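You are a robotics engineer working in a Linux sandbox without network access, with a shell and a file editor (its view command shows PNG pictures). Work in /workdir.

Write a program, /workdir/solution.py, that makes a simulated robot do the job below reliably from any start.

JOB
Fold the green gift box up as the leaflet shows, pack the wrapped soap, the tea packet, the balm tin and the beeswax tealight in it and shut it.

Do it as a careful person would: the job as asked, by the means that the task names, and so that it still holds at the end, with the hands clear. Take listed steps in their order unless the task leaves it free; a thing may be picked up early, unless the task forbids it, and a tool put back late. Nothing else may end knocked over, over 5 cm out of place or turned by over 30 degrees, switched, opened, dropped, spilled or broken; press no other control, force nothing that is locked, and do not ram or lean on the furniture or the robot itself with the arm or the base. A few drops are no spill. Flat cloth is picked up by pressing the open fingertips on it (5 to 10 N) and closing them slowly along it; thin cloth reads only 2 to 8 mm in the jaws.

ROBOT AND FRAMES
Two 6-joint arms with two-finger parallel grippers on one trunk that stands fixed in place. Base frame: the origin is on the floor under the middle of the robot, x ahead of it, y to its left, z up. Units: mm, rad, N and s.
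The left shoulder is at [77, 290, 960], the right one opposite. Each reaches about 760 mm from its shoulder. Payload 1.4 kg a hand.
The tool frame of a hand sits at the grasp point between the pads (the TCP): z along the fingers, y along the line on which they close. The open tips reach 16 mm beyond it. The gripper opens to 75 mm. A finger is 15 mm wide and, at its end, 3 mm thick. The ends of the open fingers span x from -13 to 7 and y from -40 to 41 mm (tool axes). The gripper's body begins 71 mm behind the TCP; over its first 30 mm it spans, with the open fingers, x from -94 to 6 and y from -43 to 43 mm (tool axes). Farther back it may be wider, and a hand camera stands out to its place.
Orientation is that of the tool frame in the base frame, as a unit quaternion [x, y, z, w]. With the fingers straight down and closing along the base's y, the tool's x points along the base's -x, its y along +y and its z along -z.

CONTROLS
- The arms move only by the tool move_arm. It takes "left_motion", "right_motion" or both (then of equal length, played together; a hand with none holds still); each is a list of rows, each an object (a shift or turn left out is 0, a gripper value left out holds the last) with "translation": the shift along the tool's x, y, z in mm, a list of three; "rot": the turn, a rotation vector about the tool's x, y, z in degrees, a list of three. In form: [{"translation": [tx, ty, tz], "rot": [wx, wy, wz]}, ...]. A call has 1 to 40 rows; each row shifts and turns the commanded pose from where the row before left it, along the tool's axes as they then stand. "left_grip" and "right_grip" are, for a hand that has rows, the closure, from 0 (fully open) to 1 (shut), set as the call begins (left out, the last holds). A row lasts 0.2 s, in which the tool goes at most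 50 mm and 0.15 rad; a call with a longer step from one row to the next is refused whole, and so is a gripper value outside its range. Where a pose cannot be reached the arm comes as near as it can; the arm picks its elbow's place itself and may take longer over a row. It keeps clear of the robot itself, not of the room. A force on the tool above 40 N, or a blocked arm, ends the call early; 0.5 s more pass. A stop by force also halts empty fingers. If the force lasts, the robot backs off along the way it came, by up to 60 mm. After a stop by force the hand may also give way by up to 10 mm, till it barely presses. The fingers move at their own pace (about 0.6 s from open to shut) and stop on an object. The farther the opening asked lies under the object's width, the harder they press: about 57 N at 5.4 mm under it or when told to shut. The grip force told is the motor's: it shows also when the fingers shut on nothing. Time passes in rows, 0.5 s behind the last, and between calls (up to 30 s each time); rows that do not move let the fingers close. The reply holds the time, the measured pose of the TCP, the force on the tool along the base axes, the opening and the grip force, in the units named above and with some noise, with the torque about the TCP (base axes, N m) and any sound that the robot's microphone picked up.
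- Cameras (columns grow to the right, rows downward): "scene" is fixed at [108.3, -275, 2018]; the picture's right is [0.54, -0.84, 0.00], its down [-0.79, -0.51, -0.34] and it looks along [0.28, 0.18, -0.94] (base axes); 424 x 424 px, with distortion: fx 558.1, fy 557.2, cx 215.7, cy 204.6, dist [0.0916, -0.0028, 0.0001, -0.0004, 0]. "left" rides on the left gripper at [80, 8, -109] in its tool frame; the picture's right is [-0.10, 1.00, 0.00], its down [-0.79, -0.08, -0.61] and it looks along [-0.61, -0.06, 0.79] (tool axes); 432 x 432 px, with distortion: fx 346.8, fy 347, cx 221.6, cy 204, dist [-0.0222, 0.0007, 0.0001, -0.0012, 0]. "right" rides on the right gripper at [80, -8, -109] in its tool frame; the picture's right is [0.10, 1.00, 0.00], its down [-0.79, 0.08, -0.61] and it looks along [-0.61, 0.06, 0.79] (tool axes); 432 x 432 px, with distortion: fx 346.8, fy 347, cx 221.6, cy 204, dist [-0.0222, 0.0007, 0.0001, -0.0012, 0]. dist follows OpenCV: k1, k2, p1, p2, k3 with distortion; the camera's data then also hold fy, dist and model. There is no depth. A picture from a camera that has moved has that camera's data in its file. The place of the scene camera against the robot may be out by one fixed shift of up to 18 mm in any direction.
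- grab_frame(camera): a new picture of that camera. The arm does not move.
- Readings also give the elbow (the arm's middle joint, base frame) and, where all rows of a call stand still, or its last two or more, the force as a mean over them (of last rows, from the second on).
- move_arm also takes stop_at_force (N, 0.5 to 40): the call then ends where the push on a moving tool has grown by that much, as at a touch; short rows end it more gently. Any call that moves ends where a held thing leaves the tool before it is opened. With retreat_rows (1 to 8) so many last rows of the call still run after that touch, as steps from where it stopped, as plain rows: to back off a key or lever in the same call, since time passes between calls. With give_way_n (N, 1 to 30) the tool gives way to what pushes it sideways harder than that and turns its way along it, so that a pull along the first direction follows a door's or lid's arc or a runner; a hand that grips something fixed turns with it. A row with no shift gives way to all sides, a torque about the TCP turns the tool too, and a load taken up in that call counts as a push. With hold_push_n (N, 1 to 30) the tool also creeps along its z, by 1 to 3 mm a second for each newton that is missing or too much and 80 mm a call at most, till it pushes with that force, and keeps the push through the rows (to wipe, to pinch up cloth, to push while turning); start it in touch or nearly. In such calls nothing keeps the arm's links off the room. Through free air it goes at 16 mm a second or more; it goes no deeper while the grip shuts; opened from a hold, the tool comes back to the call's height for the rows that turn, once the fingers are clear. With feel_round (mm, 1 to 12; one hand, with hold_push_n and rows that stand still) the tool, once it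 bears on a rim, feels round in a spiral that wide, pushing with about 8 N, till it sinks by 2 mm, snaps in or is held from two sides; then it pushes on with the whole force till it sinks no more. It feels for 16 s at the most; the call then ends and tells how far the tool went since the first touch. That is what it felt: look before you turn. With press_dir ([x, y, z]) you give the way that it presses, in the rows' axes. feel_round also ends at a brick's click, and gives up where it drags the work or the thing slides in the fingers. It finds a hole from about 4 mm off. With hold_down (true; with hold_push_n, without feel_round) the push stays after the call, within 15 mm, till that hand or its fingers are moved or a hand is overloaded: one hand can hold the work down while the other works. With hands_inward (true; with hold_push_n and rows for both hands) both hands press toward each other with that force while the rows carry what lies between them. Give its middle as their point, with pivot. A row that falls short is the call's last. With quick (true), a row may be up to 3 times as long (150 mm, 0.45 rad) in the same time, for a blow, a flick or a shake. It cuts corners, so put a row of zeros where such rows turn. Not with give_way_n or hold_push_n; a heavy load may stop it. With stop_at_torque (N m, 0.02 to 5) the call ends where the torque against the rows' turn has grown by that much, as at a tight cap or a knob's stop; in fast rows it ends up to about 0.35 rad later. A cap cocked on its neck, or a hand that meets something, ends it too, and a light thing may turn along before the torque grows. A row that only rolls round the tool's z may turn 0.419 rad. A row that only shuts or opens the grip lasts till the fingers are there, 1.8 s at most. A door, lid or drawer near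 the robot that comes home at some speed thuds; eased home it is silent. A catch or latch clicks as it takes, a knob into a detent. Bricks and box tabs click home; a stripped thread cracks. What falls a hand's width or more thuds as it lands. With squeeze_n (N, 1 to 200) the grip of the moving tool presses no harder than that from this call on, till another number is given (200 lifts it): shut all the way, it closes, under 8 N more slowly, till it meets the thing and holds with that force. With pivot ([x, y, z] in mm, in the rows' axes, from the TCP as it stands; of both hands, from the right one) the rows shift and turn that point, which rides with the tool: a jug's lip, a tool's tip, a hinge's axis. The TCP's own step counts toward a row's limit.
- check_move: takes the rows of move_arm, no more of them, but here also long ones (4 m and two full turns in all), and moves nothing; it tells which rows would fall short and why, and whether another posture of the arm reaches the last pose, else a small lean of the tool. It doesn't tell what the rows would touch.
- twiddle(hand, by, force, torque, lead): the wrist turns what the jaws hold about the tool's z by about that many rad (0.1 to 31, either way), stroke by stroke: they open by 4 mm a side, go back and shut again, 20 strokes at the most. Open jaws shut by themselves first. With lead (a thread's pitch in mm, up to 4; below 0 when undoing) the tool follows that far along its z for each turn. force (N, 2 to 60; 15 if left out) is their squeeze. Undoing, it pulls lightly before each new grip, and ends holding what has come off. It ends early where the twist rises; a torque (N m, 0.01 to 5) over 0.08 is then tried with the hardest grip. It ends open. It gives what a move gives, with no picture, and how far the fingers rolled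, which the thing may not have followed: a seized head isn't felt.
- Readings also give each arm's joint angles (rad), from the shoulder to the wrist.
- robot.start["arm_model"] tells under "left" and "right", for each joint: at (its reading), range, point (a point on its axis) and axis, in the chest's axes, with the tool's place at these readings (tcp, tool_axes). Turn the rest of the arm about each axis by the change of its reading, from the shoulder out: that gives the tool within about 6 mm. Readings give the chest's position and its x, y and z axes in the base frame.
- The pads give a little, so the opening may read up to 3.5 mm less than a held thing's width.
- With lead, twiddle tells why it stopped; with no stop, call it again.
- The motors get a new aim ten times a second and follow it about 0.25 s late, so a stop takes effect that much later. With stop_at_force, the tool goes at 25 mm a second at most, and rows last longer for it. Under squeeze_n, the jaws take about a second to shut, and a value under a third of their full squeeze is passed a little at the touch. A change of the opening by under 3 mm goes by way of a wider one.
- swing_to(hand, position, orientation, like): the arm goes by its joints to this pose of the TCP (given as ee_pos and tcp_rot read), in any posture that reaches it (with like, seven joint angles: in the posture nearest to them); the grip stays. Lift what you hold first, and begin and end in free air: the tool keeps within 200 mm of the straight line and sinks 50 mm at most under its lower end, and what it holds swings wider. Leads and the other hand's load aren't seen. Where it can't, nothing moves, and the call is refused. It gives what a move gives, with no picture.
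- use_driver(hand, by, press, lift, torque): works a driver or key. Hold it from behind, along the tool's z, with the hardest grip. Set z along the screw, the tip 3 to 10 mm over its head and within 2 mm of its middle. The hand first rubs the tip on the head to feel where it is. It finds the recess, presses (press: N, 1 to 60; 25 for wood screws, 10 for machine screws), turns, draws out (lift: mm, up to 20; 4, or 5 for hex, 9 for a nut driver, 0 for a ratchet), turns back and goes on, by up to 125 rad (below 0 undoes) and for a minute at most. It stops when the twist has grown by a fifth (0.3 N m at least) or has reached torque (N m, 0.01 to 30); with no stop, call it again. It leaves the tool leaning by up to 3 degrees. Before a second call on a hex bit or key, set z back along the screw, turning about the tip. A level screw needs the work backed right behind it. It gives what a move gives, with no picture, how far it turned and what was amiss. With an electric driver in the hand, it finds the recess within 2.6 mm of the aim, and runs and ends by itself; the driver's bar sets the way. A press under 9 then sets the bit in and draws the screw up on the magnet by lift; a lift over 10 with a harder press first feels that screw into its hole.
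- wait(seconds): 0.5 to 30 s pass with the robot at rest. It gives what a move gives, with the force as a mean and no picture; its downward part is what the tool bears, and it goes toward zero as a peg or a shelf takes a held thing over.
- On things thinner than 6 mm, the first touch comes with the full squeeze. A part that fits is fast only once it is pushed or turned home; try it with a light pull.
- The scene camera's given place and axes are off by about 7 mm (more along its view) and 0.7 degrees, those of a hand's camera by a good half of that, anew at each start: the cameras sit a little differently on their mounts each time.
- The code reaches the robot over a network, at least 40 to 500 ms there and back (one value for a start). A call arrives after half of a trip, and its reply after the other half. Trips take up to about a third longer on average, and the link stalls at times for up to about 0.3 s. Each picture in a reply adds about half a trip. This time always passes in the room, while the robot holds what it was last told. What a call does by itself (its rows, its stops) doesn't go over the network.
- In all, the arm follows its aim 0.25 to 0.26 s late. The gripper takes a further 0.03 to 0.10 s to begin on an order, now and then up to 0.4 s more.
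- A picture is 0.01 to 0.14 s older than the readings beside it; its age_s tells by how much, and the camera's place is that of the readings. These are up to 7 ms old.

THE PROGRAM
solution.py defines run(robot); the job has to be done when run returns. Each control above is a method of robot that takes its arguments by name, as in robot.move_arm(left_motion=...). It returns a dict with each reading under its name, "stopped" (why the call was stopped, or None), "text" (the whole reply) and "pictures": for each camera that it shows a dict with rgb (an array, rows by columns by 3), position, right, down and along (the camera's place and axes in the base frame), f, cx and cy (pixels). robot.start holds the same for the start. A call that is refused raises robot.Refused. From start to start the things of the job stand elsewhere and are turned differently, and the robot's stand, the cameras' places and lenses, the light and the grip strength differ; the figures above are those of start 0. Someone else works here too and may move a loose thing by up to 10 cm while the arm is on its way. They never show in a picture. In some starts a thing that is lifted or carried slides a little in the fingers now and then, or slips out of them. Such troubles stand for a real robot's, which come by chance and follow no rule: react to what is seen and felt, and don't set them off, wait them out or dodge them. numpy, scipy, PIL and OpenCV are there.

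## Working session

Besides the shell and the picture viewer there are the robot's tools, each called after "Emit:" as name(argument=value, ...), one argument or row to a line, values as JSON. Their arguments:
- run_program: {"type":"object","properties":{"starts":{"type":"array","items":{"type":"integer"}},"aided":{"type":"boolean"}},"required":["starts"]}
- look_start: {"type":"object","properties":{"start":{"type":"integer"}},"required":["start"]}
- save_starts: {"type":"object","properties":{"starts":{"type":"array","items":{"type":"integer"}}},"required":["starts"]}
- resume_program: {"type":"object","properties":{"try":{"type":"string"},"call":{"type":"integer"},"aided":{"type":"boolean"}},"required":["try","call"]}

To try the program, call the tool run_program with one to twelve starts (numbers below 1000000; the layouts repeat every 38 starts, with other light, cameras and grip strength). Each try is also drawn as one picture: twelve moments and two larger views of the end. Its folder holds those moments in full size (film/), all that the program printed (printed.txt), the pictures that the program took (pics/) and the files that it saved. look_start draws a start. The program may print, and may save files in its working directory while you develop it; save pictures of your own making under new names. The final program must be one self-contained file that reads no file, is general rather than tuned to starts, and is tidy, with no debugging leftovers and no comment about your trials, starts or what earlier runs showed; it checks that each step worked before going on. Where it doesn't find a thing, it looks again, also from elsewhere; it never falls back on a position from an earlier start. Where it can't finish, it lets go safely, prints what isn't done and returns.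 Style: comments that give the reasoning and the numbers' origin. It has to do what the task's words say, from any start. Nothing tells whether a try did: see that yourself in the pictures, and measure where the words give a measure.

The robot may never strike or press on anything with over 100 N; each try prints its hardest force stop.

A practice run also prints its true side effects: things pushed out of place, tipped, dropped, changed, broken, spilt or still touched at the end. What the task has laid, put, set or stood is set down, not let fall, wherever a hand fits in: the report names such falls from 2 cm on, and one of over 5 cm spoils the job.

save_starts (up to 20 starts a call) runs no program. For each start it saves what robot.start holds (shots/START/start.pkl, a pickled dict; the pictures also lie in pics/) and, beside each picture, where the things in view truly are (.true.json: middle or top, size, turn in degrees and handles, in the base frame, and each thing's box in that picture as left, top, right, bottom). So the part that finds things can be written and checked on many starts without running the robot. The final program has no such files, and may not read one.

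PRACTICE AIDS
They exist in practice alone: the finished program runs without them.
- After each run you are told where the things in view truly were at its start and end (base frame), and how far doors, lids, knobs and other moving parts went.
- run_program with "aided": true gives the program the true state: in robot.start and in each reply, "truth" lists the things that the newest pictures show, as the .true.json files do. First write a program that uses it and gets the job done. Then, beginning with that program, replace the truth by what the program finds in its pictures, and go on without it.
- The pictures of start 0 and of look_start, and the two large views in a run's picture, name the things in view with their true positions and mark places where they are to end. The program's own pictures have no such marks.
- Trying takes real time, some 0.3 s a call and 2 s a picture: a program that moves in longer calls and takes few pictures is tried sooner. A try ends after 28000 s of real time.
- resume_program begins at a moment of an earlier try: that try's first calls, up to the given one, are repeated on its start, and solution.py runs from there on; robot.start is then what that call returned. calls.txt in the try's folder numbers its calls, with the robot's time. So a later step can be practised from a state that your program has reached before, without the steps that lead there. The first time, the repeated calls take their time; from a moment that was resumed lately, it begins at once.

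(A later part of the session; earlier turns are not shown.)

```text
truly, at the end (base frame, mm): green gift box middle [325.0, -152.0, 731.0], turned -1.0 degrees; green gift box inside top [325.0, -150.0, 733.0], turned -1.0 degrees; mould tube middle [352.0, 420.0, 772.0], turned -90.0 degrees; green gift box wall top middle [323.0, -218.0, 781.0], turned to 88.3 degrees (shut 90.0, open 0.0); green gift box front wall middle [323.0, -221.0, 756.0], turned to 89.5 degrees (shut 90.0, open 0.0); green gift box inner wall middle [323.0, -215.0, 757.0], turned to 92.0 degrees (shut 90.0, open 0.0); green gift box left front ear middle [266.0, -216.0, 756.0], turned to 89.6 degrees (shut 90.0, open 0.0); green gift box lid flap middle [323.0, -210.0, 754.0], turned to 83.0 degrees (shut 90.0, open 0.0); mould tube middle [437.0, 420.0, 772.0], turned -90.0 degrees; mould tube middle [352.0, 495.0, 772.0], turned -90.0 degrees; green gift box lid middle [325.0, -145.0, 777.0], turned to 95.3 degrees (shut 90.0, open 0.0); green gift box left side middle [238.0, -150.0, 756.0], turned to 89.8 degrees (shut 90.0, open 0.0); mould tube middle [437.0, 495.0, 772.0], turned -90.0 degrees; green gift box left lid wing middle [242.0, -145.0, 759.0], turned to 87.9 degrees (shut 90.0, open 0.0); green gift box right lid wing middle [405.0, -149.0, 759.0], turned to 94.4 degrees (shut 90.0, open 0.0); green gift box right side middle [411.0, -154.0, 756.0], turned to 89.8 degrees (shut 90.0, open 0.0)
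truly, parts that move: green gift box left back ear turns from 90 (shut) to 0 (open) degrees: 0 at the start, -49.2 to 161.1 on the way, 89.4 at the end; green gift box left lid wing turns from 90 (shut) to 0 (open) degrees: 0 at the start, 0 to 162.6 on the way, 87.9 at the end; green gift box left side turns from 90 (shut) to 0 (open) degrees: 0 at the start, 0 to 152 on the way, 89.8 at the end; green gift box back wall turns from 90 (shut) to 0 (open) degrees: -0 at the start, -2.6 to 90.6 on the way, 87.6 at the end; green gift box lid turns from 90 (shut) to 0 (open) degrees: -0 at the start, -0.3 to 95.3 on the way, 95.3 at the end; green gift box lid flap turns from 90 (shut) to 0 (open) degrees: 0 at the start, 0 to 117.2 on the way, 83 at the end; green gift box left front ear turns from 90 (shut) to 0 (open) degrees: -0 at the start, -45.3 to 161.4 on the way, 89.6 at the end; green gift box right lid wing turns from 90 (shut) to 0 (open) degrees: 0 at the start, 0 to 171.2 on the way, 94.4 at the end
Carrying the soap: stopped in row 1 (left hand): the held thing left the tool
The box is folded, packed and shut.
702 end front 90 top 88 inner 92 back 88 lid 95 flap 83 side+ 90 side- 90 front ear+ 90 front ear- 90 back ear+ 89 back ear- 89 wing+ 94 wing- 88 cpu 92

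start 164: the program ran to its end; ended at 1364 s after 659 calls; force stops 1, the hardest at 45 N; side effects: none; picture: runs/067_start164/film.png
truly, at the start (base frame, mm): green gift box middle [425.0, -170.0, 731.0], turned 1.0 degrees; wrapped soap middle [308.0, 173.0, 739.0], turned -108.0 degrees; green gift box inside top [425.0, -168.0, 733.0], turned 1.0 degrees; tea packet middle [390.0, 345.0, 739.0], turned -138.0 degrees; balm tin middle [602.0, 174.0, 739.0], turned 54.0 degrees; beeswax tealight middle [405.0, 193.0, 738.0], turned 47.0 degrees; green gift box left back ear middle [312.0, -79.0, 731.0], turned to 0.0 degrees (shut 90.0, open 0.0); green gift box left lid wing middle [321.0, 13.0, 731.0], turned to 0.0 degrees (shut 90.0, open 0.0); green gift box left side middle [314.0, -173.0, 731.0], turned to 0.0 degrees (shut 90.0, open 0.0); green gift box lid flap middle [419.0, 96.0, 731.0], turned to 0.0 degrees (shut 90.0, open 0.0); green gift box back wall middle [423.0, -76.0, 731.0], turned to -0.0 degrees (shut 90.0, open 0.0); green gift box lid middle [421.0, 12.0, 731.0], turned to -0.0 degrees (shut 90.0, open 0.0); green gift box left front ear middle [316.0, -267.0, 731.0], turned to -0.0 degrees (shut 90.0, open 0.0); green gift box front wall middle [427.0, -264.0, 731.0], turned to -0.0 degrees (shut 90.0, open 0.0); green gift box right lid wing middle [521.0, 18.0, 731.0], turned to 0.0 degrees (shut 90.0, open 0.0); green gift box wall top middle [428.0, -292.0, 731.0], turned to -0.0 degrees (shut 90.0, open 0.0)
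truly, at the end (base frame, mm): green gift box middle [349.0, -113.0, 731.0], turned -30.0 degrees; green gift box inside top [350.0, -111.0, 733.0], turned -30.0 degrees; green gift box wall top middle [316.0, -170.0, 780.0], turned to 94.8 degrees (shut 90.0, open 0.0); green gift box front wall middle [315.0, -173.0, 756.0], turned to 89.5 degrees (shut 90.0, open 0.0); mould tube middle [352.0, 495.0, 772.0], turned -90.0 degrees; green gift box inner wall middle [318.0, -167.0, 756.0], turned to 84.3 degrees (shut 90.0, open 0.0); green gift box lid flap middle [321.0, -163.0, 754.0], turned to 84.3 degrees (shut 90.0, open 0.0); green gift box lid middle [353.0, -106.0, 777.0], turned to 95.3 degrees (shut 90.0, open 0.0); green gift box right side middle [424.0, -156.0, 756.0], turned to 90.1 degrees (shut 90.0, open 0.0); green gift box right lid wing middle [421.0, -148.0, 759.0], turned to 97.3 degrees (shut 90.0, open 0.0); green gift box left lid wing middle [282.0, -68.0, 759.0], turned to 94.0 degrees (shut 90.0, open 0.0); green gift box left side middle [274.0, -70.0, 756.0], turned to 90.2 degrees (shut 90.0, open 0.0); wick pin middle [582.0, 403.0, 800.0], turned -90.0 degrees; wick pin middle [582.0, 437.0, 800.0], turned -90.0 degrees; green gift box back wall middle [384.0, -52.0, 756.0], turned to 87.6 degrees (shut 90.0, open 0.0)
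truly, parts that move: green gift box left back ear turns from 90 (shut) to 0 (open) degrees: 0 at the start, -72.4 to 162.2 on the way, 89.5 at the end; green gift box left lid wing turns from 90 (shut) to 0 (open) degrees: 0 at the start, 0 to 165.7 on the way, 94 at the end; green gift box left side turns from 90 (shut) to 0 (open) degrees: 0 at the start, 0 to 159 on the way, 90.2 at the end; green gift box lid flap turns from 90 (shut) to 0 (open) degrees: 0 at the start, 0 to 121.9 on the way, 84.3 at the end; green gift box back wall turns from 90 (shut) to 0 (open) degrees: -0 at the start, -6.6 to 90.6 on the way, 87.6 at the end; green gift box lid turns from 90 (shut) to 0 (open) degrees: -0 at the start, -0.2 to 95.3 on the way, 95.3 at the end; green gift box left front ear turns from 90 (shut) to 0 (open) degrees: -0 at the start, -64.7 to 162.3 on the way, 89.6 at the end; green gift box front wall turns from 90 (shut) to 0 (open) degrees: -0 at the start, -0 to 90.5 on the way, 89.5 at the end
The box is folded, packed and shut.
659 end front 90 top 95 inner 84 back 88 lid 95 flap 84 side+ 90 side- 90 front ear+ 90 front ear- 90 back ear+ 90 back ear- 90 wing+ 97 wing- 94 cpu 71

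start 167: the program ran to its end; ended at 1848 s after 832 calls; force stops 1, the hardest at 40 N; side effects: none; picture: runs/067_start167/film.png
truly, at the start (base frame, mm): green gift box middle [413.0, -266.0, 731.0], turned -6.0 degrees; wrapped soap middle [564.0, 200.0, 739.0], turned -159.0 degrees; green gift box inside top [413.0, -264.0, 733.0], turned -6.0 degrees; tea packet middle [467.0, 210.0, 739.0], turned -41.0 degrees; balm tin middle [425.0, 87.0, 739.0], turned 109.0 degrees; beeswax tealight middle [360.0, 185.0, 738.0], turned 95.0 degrees; mould tube middle [402.0, 445.0, 772.0], turned -90.0 degrees; mould tube middle [402.0, 370.0, 772.0], turned -90.0 degrees; green gift box left back ear middle [312.0, -162.0, 731.0], turned to 0.0 degrees (shut 90.0, open 0.0); green gift box left lid wing middle [331.0, -71.0, 731.0], turned to 0.0 degrees (shut 90.0, open 0.0); green gift box left side middle [302.0, -255.0, 731.0], turned to -0.0 degrees (shut 90.0, open 0.0); green gift box back wall middle [422.0, -173.0, 731.0], turned to -0.0 degrees (shut 90.0, open 0.0); mould tube middle [487.0, 445.0, 772.0], turned -90.0 degrees; green gift box lid middle [431.0, -85.0, 731.0], turned to -0.0 degrees (shut 90.0, open 0.0); mould tube middle [487.0, 370.0, 772.0], turned -90.0 degrees; pouring pan middle [372.0, 650.0, 737.0], turned -90.0 degrees
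truly, at the end (base frame, mm): green gift box middle [375.0, -169.0, 731.0], turned -13.0 degrees; green gift box inside top [376.0, -168.0, 733.0], turned -13.0 degrees; green gift box wall top middle [360.0, -234.0, 781.0], turned to 90.5 degrees (shut 90.0, open 0.0); green gift box front wall middle [360.0, -237.0, 756.0], turned to 89.4 degrees (shut 90.0, open 0.0); green gift box inner wall middle [361.0, -230.0, 756.0], turned to 88.7 degrees (shut 90.0, open 0.0); green gift box lid flap middle [362.0, -225.0, 754.0], turned to 84.3 degrees (shut 90.0, open 0.0); green gift box right front ear middle [416.0, -247.0, 756.0], turned to 89.6 degrees (shut 90.0, open 0.0); green gift box lid middle [377.0, -162.0, 777.0], turned to 95.3 degrees (shut 90.0, open 0.0); green gift box left side middle [291.0, -150.0, 756.0], turned to 90.1 degrees (shut 90.0, open 0.0); green gift box left lid wing middle [298.0, -146.0, 759.0], turned to 93.3 degrees (shut 90.0, open 0.0); green gift box right lid wing middle [457.0, -183.0, 759.0], turned to 88.8 degrees (shut 90.0, open 0.0); green gift box right side middle [460.0, -189.0, 756.0], turned to 89.9 degrees (shut 90.0, open 0.0); green gift box back wall middle [392.0, -101.0, 756.0], turned to 87.6 degrees (shut 90.0, open 0.0); pouring pan middle [372.0, 650.0, 737.0], turned -90.0 degrees
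truly, parts that move: green gift box left back ear turns from 90 (shut) to 0 (open) degrees: 0 at the start, -75.8 to 160.4 on the way, 89.5 at the end; green gift box left lid wing turns from 90 (shut) to 0 (open) degrees: 0 at the start, 0 to 165.1 on the way, 93.3 at the end; green gift box left side turns from 90 (shut) to 0 (open) degrees: -0 at the start, -0 to 160.2 on the way, 90.1 at the end; green gift box back wall turns from 90 (shut) to 0 (open) degrees: -0 at the start, -2.3 to 90.6 on the way, 87.6 at the end; green gift box lid turns from 90 (shut) to 0 (open) degrees: -0 at the start, -0.2 to 95.4 on the way, 95.3 at the end; green gift box left front ear turns from 90 (shut) to 0 (open) degrees: -0 at the start, -75.8 to 159.8 on the way, 89.6 at the end; green gift box wall top turns from 90 (shut) to 0 (open) degrees: -0 at the start, -0 to 152.4 on the way, 90.5 at the end; green gift box inner wall turns from 90 (shut) to 0 (open) degrees: -0 at the start, -0 to 109.4 on the way, 88.7 at the end
Trouble: the fingers slip off the edge of the front
Trouble: the box has been moved
Trouble: stopped in row 5 (left hand): the force on the tool passed its limit at 40 N (the readings are from after the stop)
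The box is folded, packed and shut.
832 end front 89 top 90 inner 89 back 88 lid 95 flap 84 side+ 90 side- 90 front ear+ 90 front ear- 90 back ear+ 89 back ear- 90 wing+ 89 wing- 93 cpu 103

start 176: the program ran to its end; ended at 1961 s after 899 calls; force stops 0; side effects: sampler lid is still touched; sampler flap is still touched; picture: runs/067_start176/film.png
truly, at the start (base frame, mm): green gift box middle [518.0, -349.0, 731.0], turned 21.0 degrees; wrapped soap middle [505.0, 42.0, 739.0], turned 160.0 degrees; green gift box inside top [518.0, -347.0, 733.0], turned 21.0 degrees; tea packet middle [566.0, 241.0, 739.0], turned 78.0 degrees; balm tin middle [651.0, 104.0, 739.0], turned -23.0 degrees; beeswax tealight middle [360.0, -8.0, 738.0], turned -40.0 degrees; mould tube middle [452.0, 395.0, 772.0], turned -90.0 degrees; mould tube middle [452.0, 320.0, 772.0], turned -90.0 degrees; pouring pan middle [422.0, 600.0, 737.0], turned -90.0 degrees; mould tube middle [537.0, 395.0, 772.0], turned -90.0 degrees; wick bar middle [502.0, 600.0, 736.0], turned -90.0 degrees; mould tube middle [537.0, 320.0, 772.0], turned -90.0 degrees; green gift box left lid wing middle [359.0, -211.0, 731.0], turned to 0.0 degrees (shut 90.0, open 0.0); green gift box left back ear middle [382.0, -301.0, 731.0], turned to 0.0 degrees (shut 90.0, open 0.0); green gift box lid middle [454.0, -178.0, 731.0], turned to 0.0 degrees (shut 90.0, open 0.0); green gift box back wall middle [485.0, -261.0, 731.0], turned to -0.0 degrees (shut 90.0, open 0.0)
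truly, at the end (base frame, mm): green gift box middle [230.0, 337.0, 702.0], turned 0.0 degrees; wrapped soap middle [203.0, 326.0, 667.0], turned 180.0 degrees; green gift box inside top [230.0, 335.0, 704.0], turned 0.0 degrees; tea packet middle [235.0, 325.0, 702.0], turned 179.0 degrees; balm tin middle [286.0, 324.0, 680.0], turned 0.0 degrees; beeswax tealight middle [250.0, 326.0, 655.0], turned 176.0 degrees; green gift box lid flap middle [287.0, 334.0, 962.0], turned to 1.8 degrees (shut 90.0, open 0.0); green gift box lid middle [269.0, 333.0, 880.0], turned to -6.6 degrees (shut 90.0, open 0.0); green gift box left lid wing middle [190.0, 315.0, 901.0], turned to 92.6 degrees (shut 90.0, open 0.0); green gift box right lid wing middle [348.0, 314.0, 866.0], turned to 95.2 degrees (shut 90.0, open 0.0); green gift box back wall middle [250.0, 334.0, 794.0], turned to 5.6 degrees (shut 90.0, open 0.0); green gift box left back ear middle [186.0, 312.0, 779.0], turned to 89.9 degrees (shut 90.0, open 0.0); green gift box right back ear middle [301.0, 312.0, 754.0], turned to 90.1 degrees (shut 90.0, open 0.0); mould tube middle [452.0, 320.0, 772.0], turned -90.0 degrees; mould tube middle [452.0, 395.0, 772.0], turned -90.0 degrees; green gift box right side middle [314.0, 312.0, 684.0], turned to 89.8 degrees (shut 90.0, open 0.0)
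truly, parts that move: green gift box left lid wing turns from 90 (shut) to 0 (open) degrees: 0 at the start, 0 to 160.8 on the way, 92.6 at the end; green gift box left back ear turns from 90 (shut) to 0 (open) degrees: 0 at the start, -46.4 to 162.2 on the way, 89.9 at the end; green gift box lid turns from 90 (shut) to 0 (open) degrees: 0 at the start, -20.4 to 104.4 on the way, -6.6 at the end; green gift box back wall turns from 90 (shut) to 0 (open) degrees: -0 at the start, -0.5 to 90.5 on the way, 5.6 at the end; green gift box left side turns from 90 (shut) to 0 (open) degrees: 0 at the start, 0 to 152.4 on the way, 89.8 at the end; green gift box left front ear turns from 90 (shut) to 0 (open) degrees: -0 at the start, -50.3 to 160.6 on the way, 89.6 at the end; green gift box front wall turns from 90 (shut) to 0 (open) degrees: -0 at the start, -0.2 to 90.5 on the way, 89.4 at the end; green gift box wall top turns from 90 (shut) to 0 (open) degrees: -0 at the start, -0 to 150.2 on the way, 94.9 at the end
Trouble: the flap does not go in behind the front wall
Trouble: the box does not look as it should
Trouble: the box does not look as it should
Trouble: the box does not look as it should
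Trouble: the box does not look as it should
Trouble: the box does not look as it should
Trouble: the box does not look as it should
Trouble: the box does not look as it should
Trouble: the box does not look as it should
Trouble: the box does not look as it should
Trouble: the box does not look as it should
Trouble: the box does not look as it should
Trouble: the box does not look as it should
Not done: the box does not look as it should
899 end front 89 top 95 inner 84 back 6 lid -7 side+ 90 side- 90 front ear+ 90 front ear- 90 back ear+ 90 back ear- 90 wing+ 95 wing- 93 cpu 292

start 177: the program ran to its end; ended at 855 s after 321 calls; force stops 1, the hardest at 40 N; side effects: sampler on the floor; picture: runs/067_start177/film.png
truly, at the start (base frame, mm): green gift box middle [547.0, -211.0, 731.0], turned 29.0 degrees; wrapped soap middle [461.0, 228.0, 739.0], turned -86.0 degrees; green gift box inside top [547.0, -209.0, 733.0], turned 29.0 degrees; tea packet middle [555.0, 109.0, 739.0], turned -144.0 degrees; balm tin middle [575.0, 201.0, 739.0], turned 27.0 degrees; beeswax tealight middle [667.0, -5.0, 738.0], turned -14.0 degrees; green gift box lid flap middle [420.0, 23.0, 731.0], turned to 0.0 degrees (shut 90.0, open 0.0); green gift box left lid wing middle [371.0, -96.0, 731.0], turned to 0.0 degrees (shut 90.0, open 0.0); green gift box left back ear middle [405.0, -182.0, 731.0], turned to 0.0 degrees (shut 90.0, open 0.0); mould tube middle [502.0, 370.0, 772.0], turned -90.0 degrees; green gift box lid middle [460.0, -50.0, 731.0], turned to -0.0 degrees (shut 90.0, open 0.0); green gift box left side middle [450.0, -264.0, 731.0], turned to 0.0 degrees (shut 90.0, open 0.0); green gift box back wall middle [503.0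, -128.0, 731.0], turned to -0.0 degrees (shut 90.0, open 0.0); green gift box right lid wing middle [547.0, 0.0, 731.0], turned to 0.0 degrees (shut 90.0, open 0.0); mould tube middle [587.0, 370.0, 772.0], turned -90.0 degrees; green gift box left front ear middle [495.0, -347.0, 731.0], turned to -0.0 degrees (shut 90.0, open 0.0)
truly, at the end (base frame, mm): green gift box middle [328.0, 66.0, 50.0], turned 123.0 degrees; wrapped soap middle [620.0, 285.0, 739.0], turned -30.0 degrees; green gift box inside top [329.0, 67.0, 49.0], turned 123.0 degrees; tea packet middle [616.0, -445.0, 739.0], turned 180.0 degrees; balm tin middle [448.0, -233.0, 739.0], turned -52.0 degrees; beeswax tealight middle [667.0, -5.0, 738.0], turned -14.0 degrees; mould tube middle [502.0, 370.0, 772.0], turned -90.0 degrees; mould tube middle [502.0, 445.0, 772.0], turned -90.0 degrees; mould tube middle [587.0, 370.0, 772.0], turned -90.0 degrees; mould tube middle [587.0, 445.0, 772.0], turned -90.0 degrees
truly, parts that move: green gift box lid flap turns from 90 (shut) to 0 (open) degrees: 0 at the start, 0 to 0.5 on the way, 0.4 at the end; green gift box left lid wing turns from 90 (shut) to 0 (open) degrees: 0 at the start, 0 to 0 on the way, 0 at the end; green gift box left back ear turns from 90 (shut) to 0 (open) degrees: 0 at the start, 0 to 0 on the way, -0 at the end; green gift box lid turns from 90 (shut) to 0 (open) degrees: -0 at the start, -0.1 to 0.1 on the way, 0.1 at the end; green gift box left side turns from 90 (shut) to 0 (open) degrees: 0 at the start, 0 to 0.1 on the way, 0.1 at the end; green gift box back wall turns from 90 (shut) to 0 (open) degrees: -0 at the start, -0.1 to 0.1 on the way, 0 at the end; green gift box right lid wing turns from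 90 (shut) to 0 (open) degrees: 0 at the start, 0 to 0.3 on the way, 0.3 at the end; green gift box left front ear turns from 90 (shut) to 0 (open) degrees: -0 at the start, -0 to 0.2 on the way, 0.2 at the end
Trouble: stopped in row 5 (left hand): the arm was blocked
Trouble: the box does not look as it should
Trouble: the box does not look as it should
Trouble: the box does not look as it should
Trouble: the box does not look as it should
Trouble: the box does not look as it should
Trouble: the box does not look as it should
Trouble: the box does not look as it should
Trouble: the box does not look as it should
Trouble: the box does not look as it should
Trouble: the box does not look as it should
Trouble: the box does not look as it should
Trouble: the box does not look as it should
Not done: the box does not look as it should
321 end side+ 79 cpu 221

start 179: the program ran to its end; ended at 1432 s after 711 calls; force stops 0; side effects: none; picture: runs/067_start179/film.png
truly, at the start (base frame, mm): green gift box middle [407.0, -114.0, 731.0], turned 18.0 degrees; wrapped soap middle [583.0, 252.0, 739.0], turned 31.0 degrees; green gift box inside top [407.0, -112.0, 733.0], turned 18.0 degrees; tea packet middle [311.0, 367.0, 739.0], turned -136.0 degrees; balm tin middle [399.0, 304.0, 739.0], turned 21.0 degrees; beeswax tealight middle [449.0, 428.0, 738.0], turned 62.0 degrees; green gift box left lid wing middle [255.0, 32.0, 731.0], turned to 0.0 degrees (shut 90.0, open 0.0); green gift box left back ear middle [273.0, -58.0, 731.0], turned to 0.0 degrees (shut 90.0, open 0.0); green gift box lid middle [352.0, 60.0, 731.0], turned to 0.0 degrees (shut 90.0, open 0.0); green gift box back wall middle [379.0, -24.0, 731.0], turned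 to -0.0 degrees (shut 90.0, open 0.0); mould tube middle [352.0, 520.0, 772.0], turned -90.0 degrees; green gift box lid flap middle [327.0, 140.0, 731.0], turned to 0.0 degrees (shut 90.0, open 0.0); mould tube middle [352.0, 595.0, 772.0], turned -90.0 degrees; green gift box left side middle [301.0, -147.0, 731.0], turned to 0.0 degrees (shut 90.0, open 0.0); green gift box right lid wing middle [447.0, 93.0, 731.0], turned to 0.0 degrees (shut 90.0, open 0.0); green gift box right back ear middle [485.0, 9.0, 731.0], turned to 0.0 degrees (shut 90.0, open 0.0)
truly, at the end (base frame, mm): green gift box middle [412.0, -139.0, 731.0], turned 7.0 degrees; green gift box left front ear middle [363.0, -212.0, 756.0], turned to 89.6 degrees (shut 90.0, open 0.0); green gift box wall top middle [420.0, -205.0, 781.0], turned to 86.4 degrees (shut 90.0, open 0.0); green gift box front wall middle [420.0, -208.0, 756.0], turned to 89.4 degrees (shut 90.0, open 0.0); mould tube middle [352.0, 520.0, 772.0], turned -90.0 degrees; green gift box inner wall middle [420.0, -201.0, 757.0], turned to 92.8 degrees (shut 90.0, open 0.0); green gift box left side middle [326.0, -150.0, 756.0], turned to 90.6 degrees (shut 90.0, open 0.0); green gift box lid flap middle [419.0, -197.0, 754.0], turned to 84.3 degrees (shut 90.0, open 0.0); green gift box left lid wing middle [331.0, -144.0, 759.0], turned to 92.1 degrees (shut 90.0, open 0.0); green gift box lid middle [411.0, -132.0, 777.0], turned to 95.3 degrees (shut 90.0, open 0.0); mould tube middle [437.0, 520.0, 772.0], turned -90.0 degrees; mould tube middle [352.0, 595.0, 772.0], turned -90.0 degrees; green gift box back wall middle [403.0, -70.0, 756.0], turned to 87.6 degrees (shut 90.0, open 0.0); mould tube middle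 [437.0, 595.0, 772.0], turned -90.0 degrees; green gift box right side middle [498.0, -129.0, 756.0], turned to 89.8 degrees (shut 90.0, open 0.0); wick pin middle [582.0, 503.0, 800.0], turned -90.0 degrees
truly, parts that move: green gift box left lid wing turns from 90 (shut) to 0 (open) degrees: 0 at the start, 0 to 162.2 on the way, 92.1 at the end; green gift box left back ear turns from 90 (shut) to 0 (open) degrees: 0 at the start, -77.7 to 160.5 on the way, 89.5 at the end; green gift box lid turns from 90 (shut) to 0 (open) degrees: 0 at the start, -0.3 to 95.4 on the way, 95.3 at the end; green gift box back wall turns from 90 (shut) to 0 (open) degrees: -0 at the start, -3.9 to 90.7 on the way, 87.6 at the end; green gift box lid flap turns from 90 (shut) to 0 (open) degrees: 0 at the start, 0 to 114.5 on the way, 84.3 at the end; green gift box left side turns from 90 (shut) to 0 (open) degrees: 0 at the start, 0 to 160.9 on the way, 90.6 at the end; green gift box right lid wing turns from 90 (shut) to 0 (open) degrees: 0 at the start, 0 to 163.1 on the way, 89.5 at the end; green gift box right back ear turns from 90 (shut) to 0 (open) degrees: 0 at the start, -50.3 to 159.6 on the way, 89.4 at the end
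Trouble: the fingers slip off the edge of the front
The box is folded, packed and shut.
711 end front 89 top 86 inner 93 back 88 lid 95 flap 84 side+ 90 side- 91 front ear+ 90 front ear- 90 back ear+ 89 back ear- 90 wing+ 90 wing- 92 cpu 78

start 181: the program ran to its end; ended at 1295 s after 665 calls; force stops 0; side effects: none; picture: runs/067_start181/film.png
truly, at the start (base frame, mm): green gift box middle [335.0, -174.0, 731.0], turned 36.0 degrees; wrapped soap middle [346.0, 189.0, 739.0], turned -42.0 degrees; green gift box inside top [334.0, -173.0, 733.0], turned 36.0 degrees; tea packet middle [444.0, 120.0, 739.0], turned -20.0 degrees; balm tin middle [292.0, 284.0, 739.0], turned -97.0 degrees; beeswax tealight middle [461.0, 259.0, 738.0], turned 55.0 degrees; green gift box lid middle [228.0, -27.0, 731.0], turned to -0.0 degrees (shut 90.0, open 0.0); green gift box back wall middle [280.0, -98.0, 731.0], turned to -0.0 degrees (shut 90.0, open 0.0); green gift box right lid wing middle [307.0, 35.0, 731.0], turned to 0.0 degrees (shut 90.0, open 0.0); green gift box right back ear middle [370.0, -33.0, 731.0], turned to 0.0 degrees (shut 90.0, open 0.0); green gift box left lid wing middle [145.0, -83.0, 731.0], turned to 0.0 degrees (shut 90.0, open 0.0); green gift box lid flap middle [178.0, 41.0, 731.0], turned to 0.0 degrees (shut 90.0, open 0.0); green gift box left back ear middle [190.0, -164.0, 731.0], turned to 0.0 degrees (shut 90.0, open 0.0); green gift box right side middle [425.0, -109.0, 731.0], turned to -0.0 degrees (shut 90.0, open 0.0); green gift box left side middle [245.0, -239.0, 731.0], turned to 0.0 degrees (shut 90.0, open 0.0); mould tube middle [302.0, 470.0, 772.0], turned -90.0 degrees
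truly, at the end (base frame, mm): green gift box middle [396.0, -171.0, 731.0], turned 14.0 degrees; green gift box left front ear middle [357.0, -249.0, 756.0], turned to 89.6 degrees (shut 90.0, open 0.0); mould tube middle [302.0, 470.0, 772.0], turned -90.0 degrees; green gift box wall top middle [413.0, -235.0, 781.0], turned to 88.7 degrees (shut 90.0, open 0.0); green gift box left side middle [312.0, -192.0, 756.0], turned to 90.1 degrees (shut 90.0, open 0.0); green gift box left lid wing middle [316.0, -186.0, 759.0], turned to 90.8 degrees (shut 90.0, open 0.0); mould tube middle [387.0, 470.0, 772.0], turned -90.0 degrees; green gift box front wall middle [413.0, -238.0, 756.0], turned to 89.4 degrees (shut 90.0, open 0.0); green gift box inner wall middle [412.0, -231.0, 757.0], turned to 90.5 degrees (shut 90.0, open 0.0); green gift box lid flap middle [411.0, -227.0, 754.0], turned to 84.3 degrees (shut 90.0, open 0.0); green gift box lid middle [394.0, -164.0, 777.0], turned to 95.3 degrees (shut 90.0, open 0.0); mould tube middle [302.0, 545.0, 772.0], turned -90.0 degrees; mould tube middle [387.0, 545.0, 772.0], turned -90.0 degrees; green gift box back wall middle [379.0, -103.0, 756.0], turned to 87.6 degrees (shut 90.0, open 0.0); green gift box right lid wing middle [473.0, -146.0, 759.0], turned to 93.1 degrees (shut 90.0, open 0.0); green gift box right side middle [480.0, -149.0, 756.0], turned to 89.8 degrees (shut 90.0, open 0.0)
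truly, parts that move: green gift box lid turns from 90 (shut) to 0 (open) degrees: -0 at the start, -0.2 to 95.4 on the way, 95.3 at the end; green gift box back wall turns from 90 (shut) to 0 (open) degrees: -0 at the start, -4.2 to 90.6 on the way, 87.6 at the end; green gift box right lid wing turns from 90 (shut) to 0 (open) degrees: 0 at the start, 0 to 164.8 on the way, 93.1 at the end; green gift box right back ear turns from 90 (shut) to 0 (open) degrees: 0 at the start, -31.9 to 153.9 on the way, 89.4 at the end; green gift box left lid wing turns from 90 (shut) to 0 (open) degrees: 0 at the start, 0 to 167.2 on the way, 90.8 at the end; green gift box lid flap turns from 90 (shut) to 0 (open) degrees: 0 at the start, 0 to 108.1 on the way, 84.3 at the end; green gift box left back ear turns from 90 (shut) to 0 (open) degrees: 0 at the start, -74.4 to 160.1 on the way, 89.5 at the end; green gift box right side turns from 90 (shut) to 0 (open) degrees: -0 at the start, -0 to 147.9 on the way, 89.8 at the end
The box is folded, packed and shut.
665 end front 89 top 89 inner 90 back 88 lid 95 flap 84 side+ 90 side- 90 front ear+ 90 front ear- 90 back ear+ 89 back ear- 90 wing+ 93 wing- 91 cpu 67
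```

```bash
cd /workdir; cp -r src keep/src_067; head -70 runs/067_start177/lines.txt | cut -c1-220
```

```text
15 coarse [ 550. -220.  730.] 30 434714
41 calibrated 0.80 22
41   gift soap 22 ['0.81+0.82', '0.40+0.00', '0.38+0.00'] [451.5 232.5 730. ] 94 | ([461.0, 228.0, 739.0], -86.0)
41   gift tea packet 22 ['0.44+-0.04', '0.37+0.01', '0.22+-0.01', '0.31+-0.08'] None None | ([555.0, 109.0, 739.0], -144.0)
41   gift tealight 22 ['0.30+0.03', '0.50+0.33', '0.13+-0.02', '0.13+0.01'] [660.   0. 730.] 0 | ([667.0, -5.0, 738.0], -14.0)
41   gift balm tin 22 ['0.48+0.40', '0.22+0.02'] [567.  205.5 730. ] 0 | ([575.0, 201.0, 739.0], 27.0)
57   gift tea packet 10 ['0.40+0.05', '0.56+0.28', '0.28+-0.00', '0.22+-0.02'] [546. 114. 730.] 36 | ([555.0, 109.0, 739.0], -144.0)
57   state 55 cpu 20
57 plan Lever side+ -40 (None, None, None)
57 best place [ 435. -250.] 30 -4 value -5 of 132 76
57 shift ((13.6), 'left', ((45, 150, 3.0), 113), ((-45, -95, 3.0), 0)) to [ 476.9 -232.7  730. ] 29.575447169389054
59   confirm 0.67 [0.1 0.1 0. ] 0.1 92
61   drag 0.71 [-5.6  0.7] [ 5.5 -0.9]
62   drag 1.00 [-4.2  1.3] [ 1.  -2.3]
66 box 0.82 [ 470. -235.] 28  | off [-8.  4.] 0 
66 shift ((13.806575501656312), 'left', ((45, 150, 3.0), 48), ((-45, -95, 3.0), 0)) to [ 449.2 -244.2  730. ] 29.241136730397397
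68   confirm 0.86 [ 0.1 -0.1  0. ] -0.0 74
70   drag 1.00 [-3.5  0.6] [6.2 0.9]
71   drag 1.00 [-3.   0.7] [7.1 0.6]
72   drag 1.00 [-2.7  0.7] [6.8 0.6]
73   drag 1.00 [-2.6  0.7] [6.3 0.4]
77 box 0.80 [ 446. -245.] 27  | off [-7.  3.] 0 
77 plan Lever side+ -5 ('right', (0, 1, 0), None)
79   confirm 0.74 [-0.9 -1.   0. ] -0.2 93
85   rock -2 op 74.3 pin [-0.4  0.3 -2.1] | side+ 0
86   rock -2 op 74.7 pin [-0.7  0.5 -2.6] | side+ 0
87   rock -2 op 70.8 pin [-0.2  0.3 -2.5] | side+ 0
88   rock -2 op 70.8 pin [-0.5 -0.4 -3.7] | side+ 0
89   rock 22 op 50.4 pin [-2.7  0.8 -2.9] | side+ 0
90   rock 22 op 73.7 pin [-2.9  1.1 -3.8] | side+ 0
91   rock -2 op 74.6 pin [-0.2  0.1 -3.6] | side+ 0
92   rock -2 op 70.5 pin [ 1.5  0.7 -2.8] | side+ 2
93   rock -2 op 70.0 pin [ 1.1 -0.7 -3.7] | side+ 1
94   rock 28 op 49.0 pin [ 1.2  0.4 -1.9] | side+ 14
95   rock 28 op 74.3 pin [-0.4  0.6 -3.8] | side+ 14
99 box 0.80 [ 445. -246.] 27 side+ 12 | off [-9.  3.] 0 
99   state 97 cpu 27
99 plan Overfold side+ -33 ('right', (-35, 1, 0, 6), ((0, 50, 3.0), 353))
99 best place [435.  50.] 30 -7 value -20 of 131 30
99 carry soap 13 left 0 [451.5 232.5] -> [610. 294.] 150
101   traced soap 1.25 [451.5 232.5 730. ] 94 [4. 1. 0.] 94 | ([461.0, 228.0, 739.0], -86.0)
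110 stopped stopped in row 1 (left hand): the force on the tool passed its limit at 40 N (the readings are from after the stop); the
111   soap gripped 59.3 [455.9 233.4 744.3] | ([462.0, 228.0, 739.0], -86.0, 0)
120   soap down 59.3 [610.5 294.7 730.9] | ([620.0, 285.0, 739.0], -30.0, 0)
123   traced soap 1.10 [610. 294. 730.] 150 [5. 5. 0.] 150 | ([620.0, 285.0, 739.0], -30.0)
124   soap left [615. 299. 730.] | ([620.0, 285.0, 739.0], -30.0, 0)
124 carry tea packet 14 right 1 [546. 114.] -> [ 610. -441.] 0
126   traced tea packet 1.25 [546. 114. 730.] 36 [ 0. -1.  0.] 36 | ([555.0, 109.0, 739.0], -144.0)
131   tea packet gripped 43.5 [545.8 112.3 745.4] | ([555.0, 108.0, 739.0], -144.0, 0)
137   tea packet down 43.5 [ 609.4 -441.8  728.9] | ([615.0, -445.0, 741.0], 180.0, 0)
140   traced tea packet 1.23 [ 610. -441.  730.] 0 [-4.  1.  0.] 0 | ([616.0, -445.0, 739.0], 180.0)
141   tea packet left [ 606. -440.  730.] | ([616.0, -445.0, 739.0], 180.0, 0)
141 shift ((14.1), 'right', ((0, 20, 3.0), 68), None) to [435.  50. 730.] 27.4110103668024
143   confirm 0.79 [1.8 0.4 0. ] -0.0 52
145   drag 0.19 [-2.5 -0.8]
146   drag 0.38 [-4.5 -0.2]
147   drag 0.57 [-0.5 -1. ]
148   drag 0.75 [-0.3 -0.2]
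149   drag 0.94 [ 0.3 -1.3]
150   drag 1.00 [-0.5 -0.3]
154 box 0.78 [438. 108.] 32  | off [-9.  5.] -0 
154 carry balm tin 6 left 0 [567.  205.5] -> [ 435. -231.] 0
156   traced balm tin 1.17 [567.  205.5 730. ] 0 [-2.  1.  0.] 0 | ([575.0, 201.0, 739.0], 27.0)
162   balm tin gripped 48.7 [564.6 206.1 744.2] | ([575.0, 200.0, 739.0], 27.0, 0)
169   balm tin down 48.7 [ 436.6 -230.1  728.7] | ([447.0, -232.0, 740.0], -52.0, 1)
172   traced balm tin 1.00 [ 435. -231.  730.] 0 [4. 1. 0.] 0 | ([448.0, -233.0, 739.0], -52.0)
173   balm tin left [ 439. -230.  730.] | ([448.0, -233.0, 739.0], -52.0, 0)
173 shift ((1.5051007788041488), 'left', ((45, 150, 3.0), 6), ((-45, -95, 3.0), 4)) to [435.  50. 730.] 29.99999999999999
175   confirm 0.86 [0.8 0.4 0. ] 0.4 73
177   drag 0.83 [-4.9  2.3] [0.7 0. ]
```

```bash
cd /workdir; grep -n -B3 -A28 "plan Shut" runs/067_start176/lines.txt | cut -c1-220 | head -60; echo; grep -n -B8 -A22 "Carrying" runs/067_start158/lines.txt | cut -c1-220
```

```text
316-737   traced tealight 0.98 [ 450.4 -111.8  733. ] 15 [-1. -1.  0.] 0 | ([443.0, -108.0, 741.0], -66.0)
317-738   tealight left [ 449.4 -112.8  733. ] | ([443.0, -108.0, 741.0], -66.0, 0)
318-738   state 738 cpu 82
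319:738 plan Shut lid 11 ('left', (1, 0), (1, 0))
320-740   confirm 0.79 [-3.2 -1.2  0. ] -0.9 94
321-746   upper [ 38.7 144.2] tuck [-77.6  49.9] | back 27 lid 84 flap 76
322-747   upper [ 25.3 132.7] tuck [-76.7  50.6] | back 29 lid 84 flap 93
323-748   upper [ 17.5 115.9] tuck [-121.    67.8] | back 20 lid 90 flap 115
324-749   upper [ 7.1 90.7] tuck [-113.8   64. ] | back 0 lid 104 flap 122
325-753   upper [12.6 78.2] tuck [-70.8  72.8] | back 1 lid 88 flap 120
326-754   upper [ 0.5 89.2] tuck [-40.4  66. ] | back 6 lid 76 flap 111
327-755   upper [-2.4 91.7] tuck [-20.5  63.1] | back 8 lid 73 flap 110
328-759   upper [ 7.9 69.4] tuck [-53.4  32.2] | back -0 lid 77 flap 79
329-759   span 131
330-760   upper [20.8 80. ] tuck [-57.3  62.1] | back 0 lid 64 flap 78
331-761   upper [19.8 81.3] tuck [-119.5   65. ] | back 0 lid 64 flap 78
332-765   upper [12.1 80.3] tuck [-73.   75.2] | back 0 lid 68 flap 75
333-766   upper [-4.7 95.2] tuck [-40.3  63.5] | back 8 lid 67 flap 70
334-767   upper [-4.9 95.5] tuck [-22.2  59.2] | back 8 lid 66 flap 70
335-771   upper [ 6.3 69.4] tuck [-55.   30.5] | back -0 lid 75 flap 82
336-771   span 131
337-772   upper [21.1 77.8] tuck [-62.5  62.6] | back 0 lid 61 flap 80
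338-773   upper [20.5 79.1] tuck [-118.1   65.3] | back 0 lid 61 flap 79
339-777   upper [10.1 83.7] tuck [-75.3  79.3] | back 4 lid 63 flap 76
340-778   upper [-6.2 98.5] tuck [-41.   64.7] | back 11 lid 63 flap 68
341-779   upper [-6.5 98.6] tuck [-23.2  59.2] | back 11 lid 63 flap 68
342-783   upper [10.5 67. ] tuck [-57.2  32.8] | back -0 lid 72 flap 85
343-783   span 138
344-784   upper [23.1 75.3] tuck [-64.6  62.5] | back 0 lid 59 flap 82
345-785   upper [21.8 76.9] tuck [-119.7   66.4] | back 0 lid 59 flap 81
346-785 say Trouble: the flap does not go in behind the front wall
347-793 box 0.06 [ 395. -100.] 11 back 64 lid 4 flap 118 | off [ 62. -35.] 93 top=94 inner=85 back=1 lid=21 flap=85

310-732   soap left [346.  -14.7 733. ] | ([355.0, -18.0, 742.0], -14.0, 0)
311-732   state 730 cpu 80
312-732 pack balm tin 6
313-732 carry balm tin 6 left 0 [648.  148.5] -> [438.5  15.7] -15
314-734   traced balm tin 1.06 [648.  148.5 730. ] 0 [-5.  2.  0.] 0 | ([652.0, 145.0, 739.0], -149.0)
315-741   balm tin gripped 48.4 [645.3 148.9 743.9] | ([653.0, 146.0, 739.0], -149.0, 0)
316-743   heard: thud
317-743 stopped stopped in row 9 (left hand): the held thing left the tool; the commanded pose is now the measured one
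318:743 say Carrying the balm tin: stopped in row 9 (left hand): the held thing left the tool
319-750   gift balm tin 2 ['0.25+0.01'] None None | ([679.0, 285.0, 739.0], 111.0)
320-753   gift balm tin 2 ['0.22+0.00'] None None | ([679.0, 285.0, 739.0], 111.0)
321-769   gift balm tin 10 None None None | ([679.0, 285.0, 739.0], 111.0)
322-786   gift balm tin 10 None None None | ([679.0, 285.0, 739.0], 111.0)
323-801   gift balm tin 10 None None None | ([679.0, 285.0, 739.0], 111.0)
324-801 say Trouble: the balm tin was not found
325-805 box 0.81 [389.  -6.] -13  | off [-7.  3.] -0 
326-822   gift balm tin 10 None None None | ([679.0, 285.0, 739.0], 111.0)
327-838   gift balm tin 10 None None None | ([679.0, 285.0, 739.0], 111.0)
328-854   gift balm tin 10 None None None | ([679.0, 285.0, 739.0], 111.0)
329-854 say Trouble: the balm tin was not found
330-857 box 0.83 [388.  -5.] -13  | off [-8.  4.] -0 
331-874   gift balm tin 10 None None None | ([679.0, 285.0, 739.0], 111.0)
332-889   gift balm tin 10 None None None | ([679.0, 285.0, 739.0], 111.0)
333-904   gift balm tin 10 None None None | ([679.0, 285.0, 739.0], 111.0)
334-904 say Trouble: the balm tin was not found
335-907 box 0.84 [388.  -5.] -13  | off [-8.  4.] -0 back ear-=90
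336-923   gift balm tin 10 None None None | ([679.0, 285.0, 739.0], 111.0)
337-938   gift balm tin 10 None None None | ([679.0, 285.0, 739.0], 111.0)
338-953   gift balm tin 10 ['0.10+-0.05'] None None | ([679.0, 285.0, 739.0], 111.0)
339-953 say Trouble: the balm tin was not found
340-956 box 0.83 [388.  -5.] -13  | off [-8.  4.] -0 back ear-=90
```

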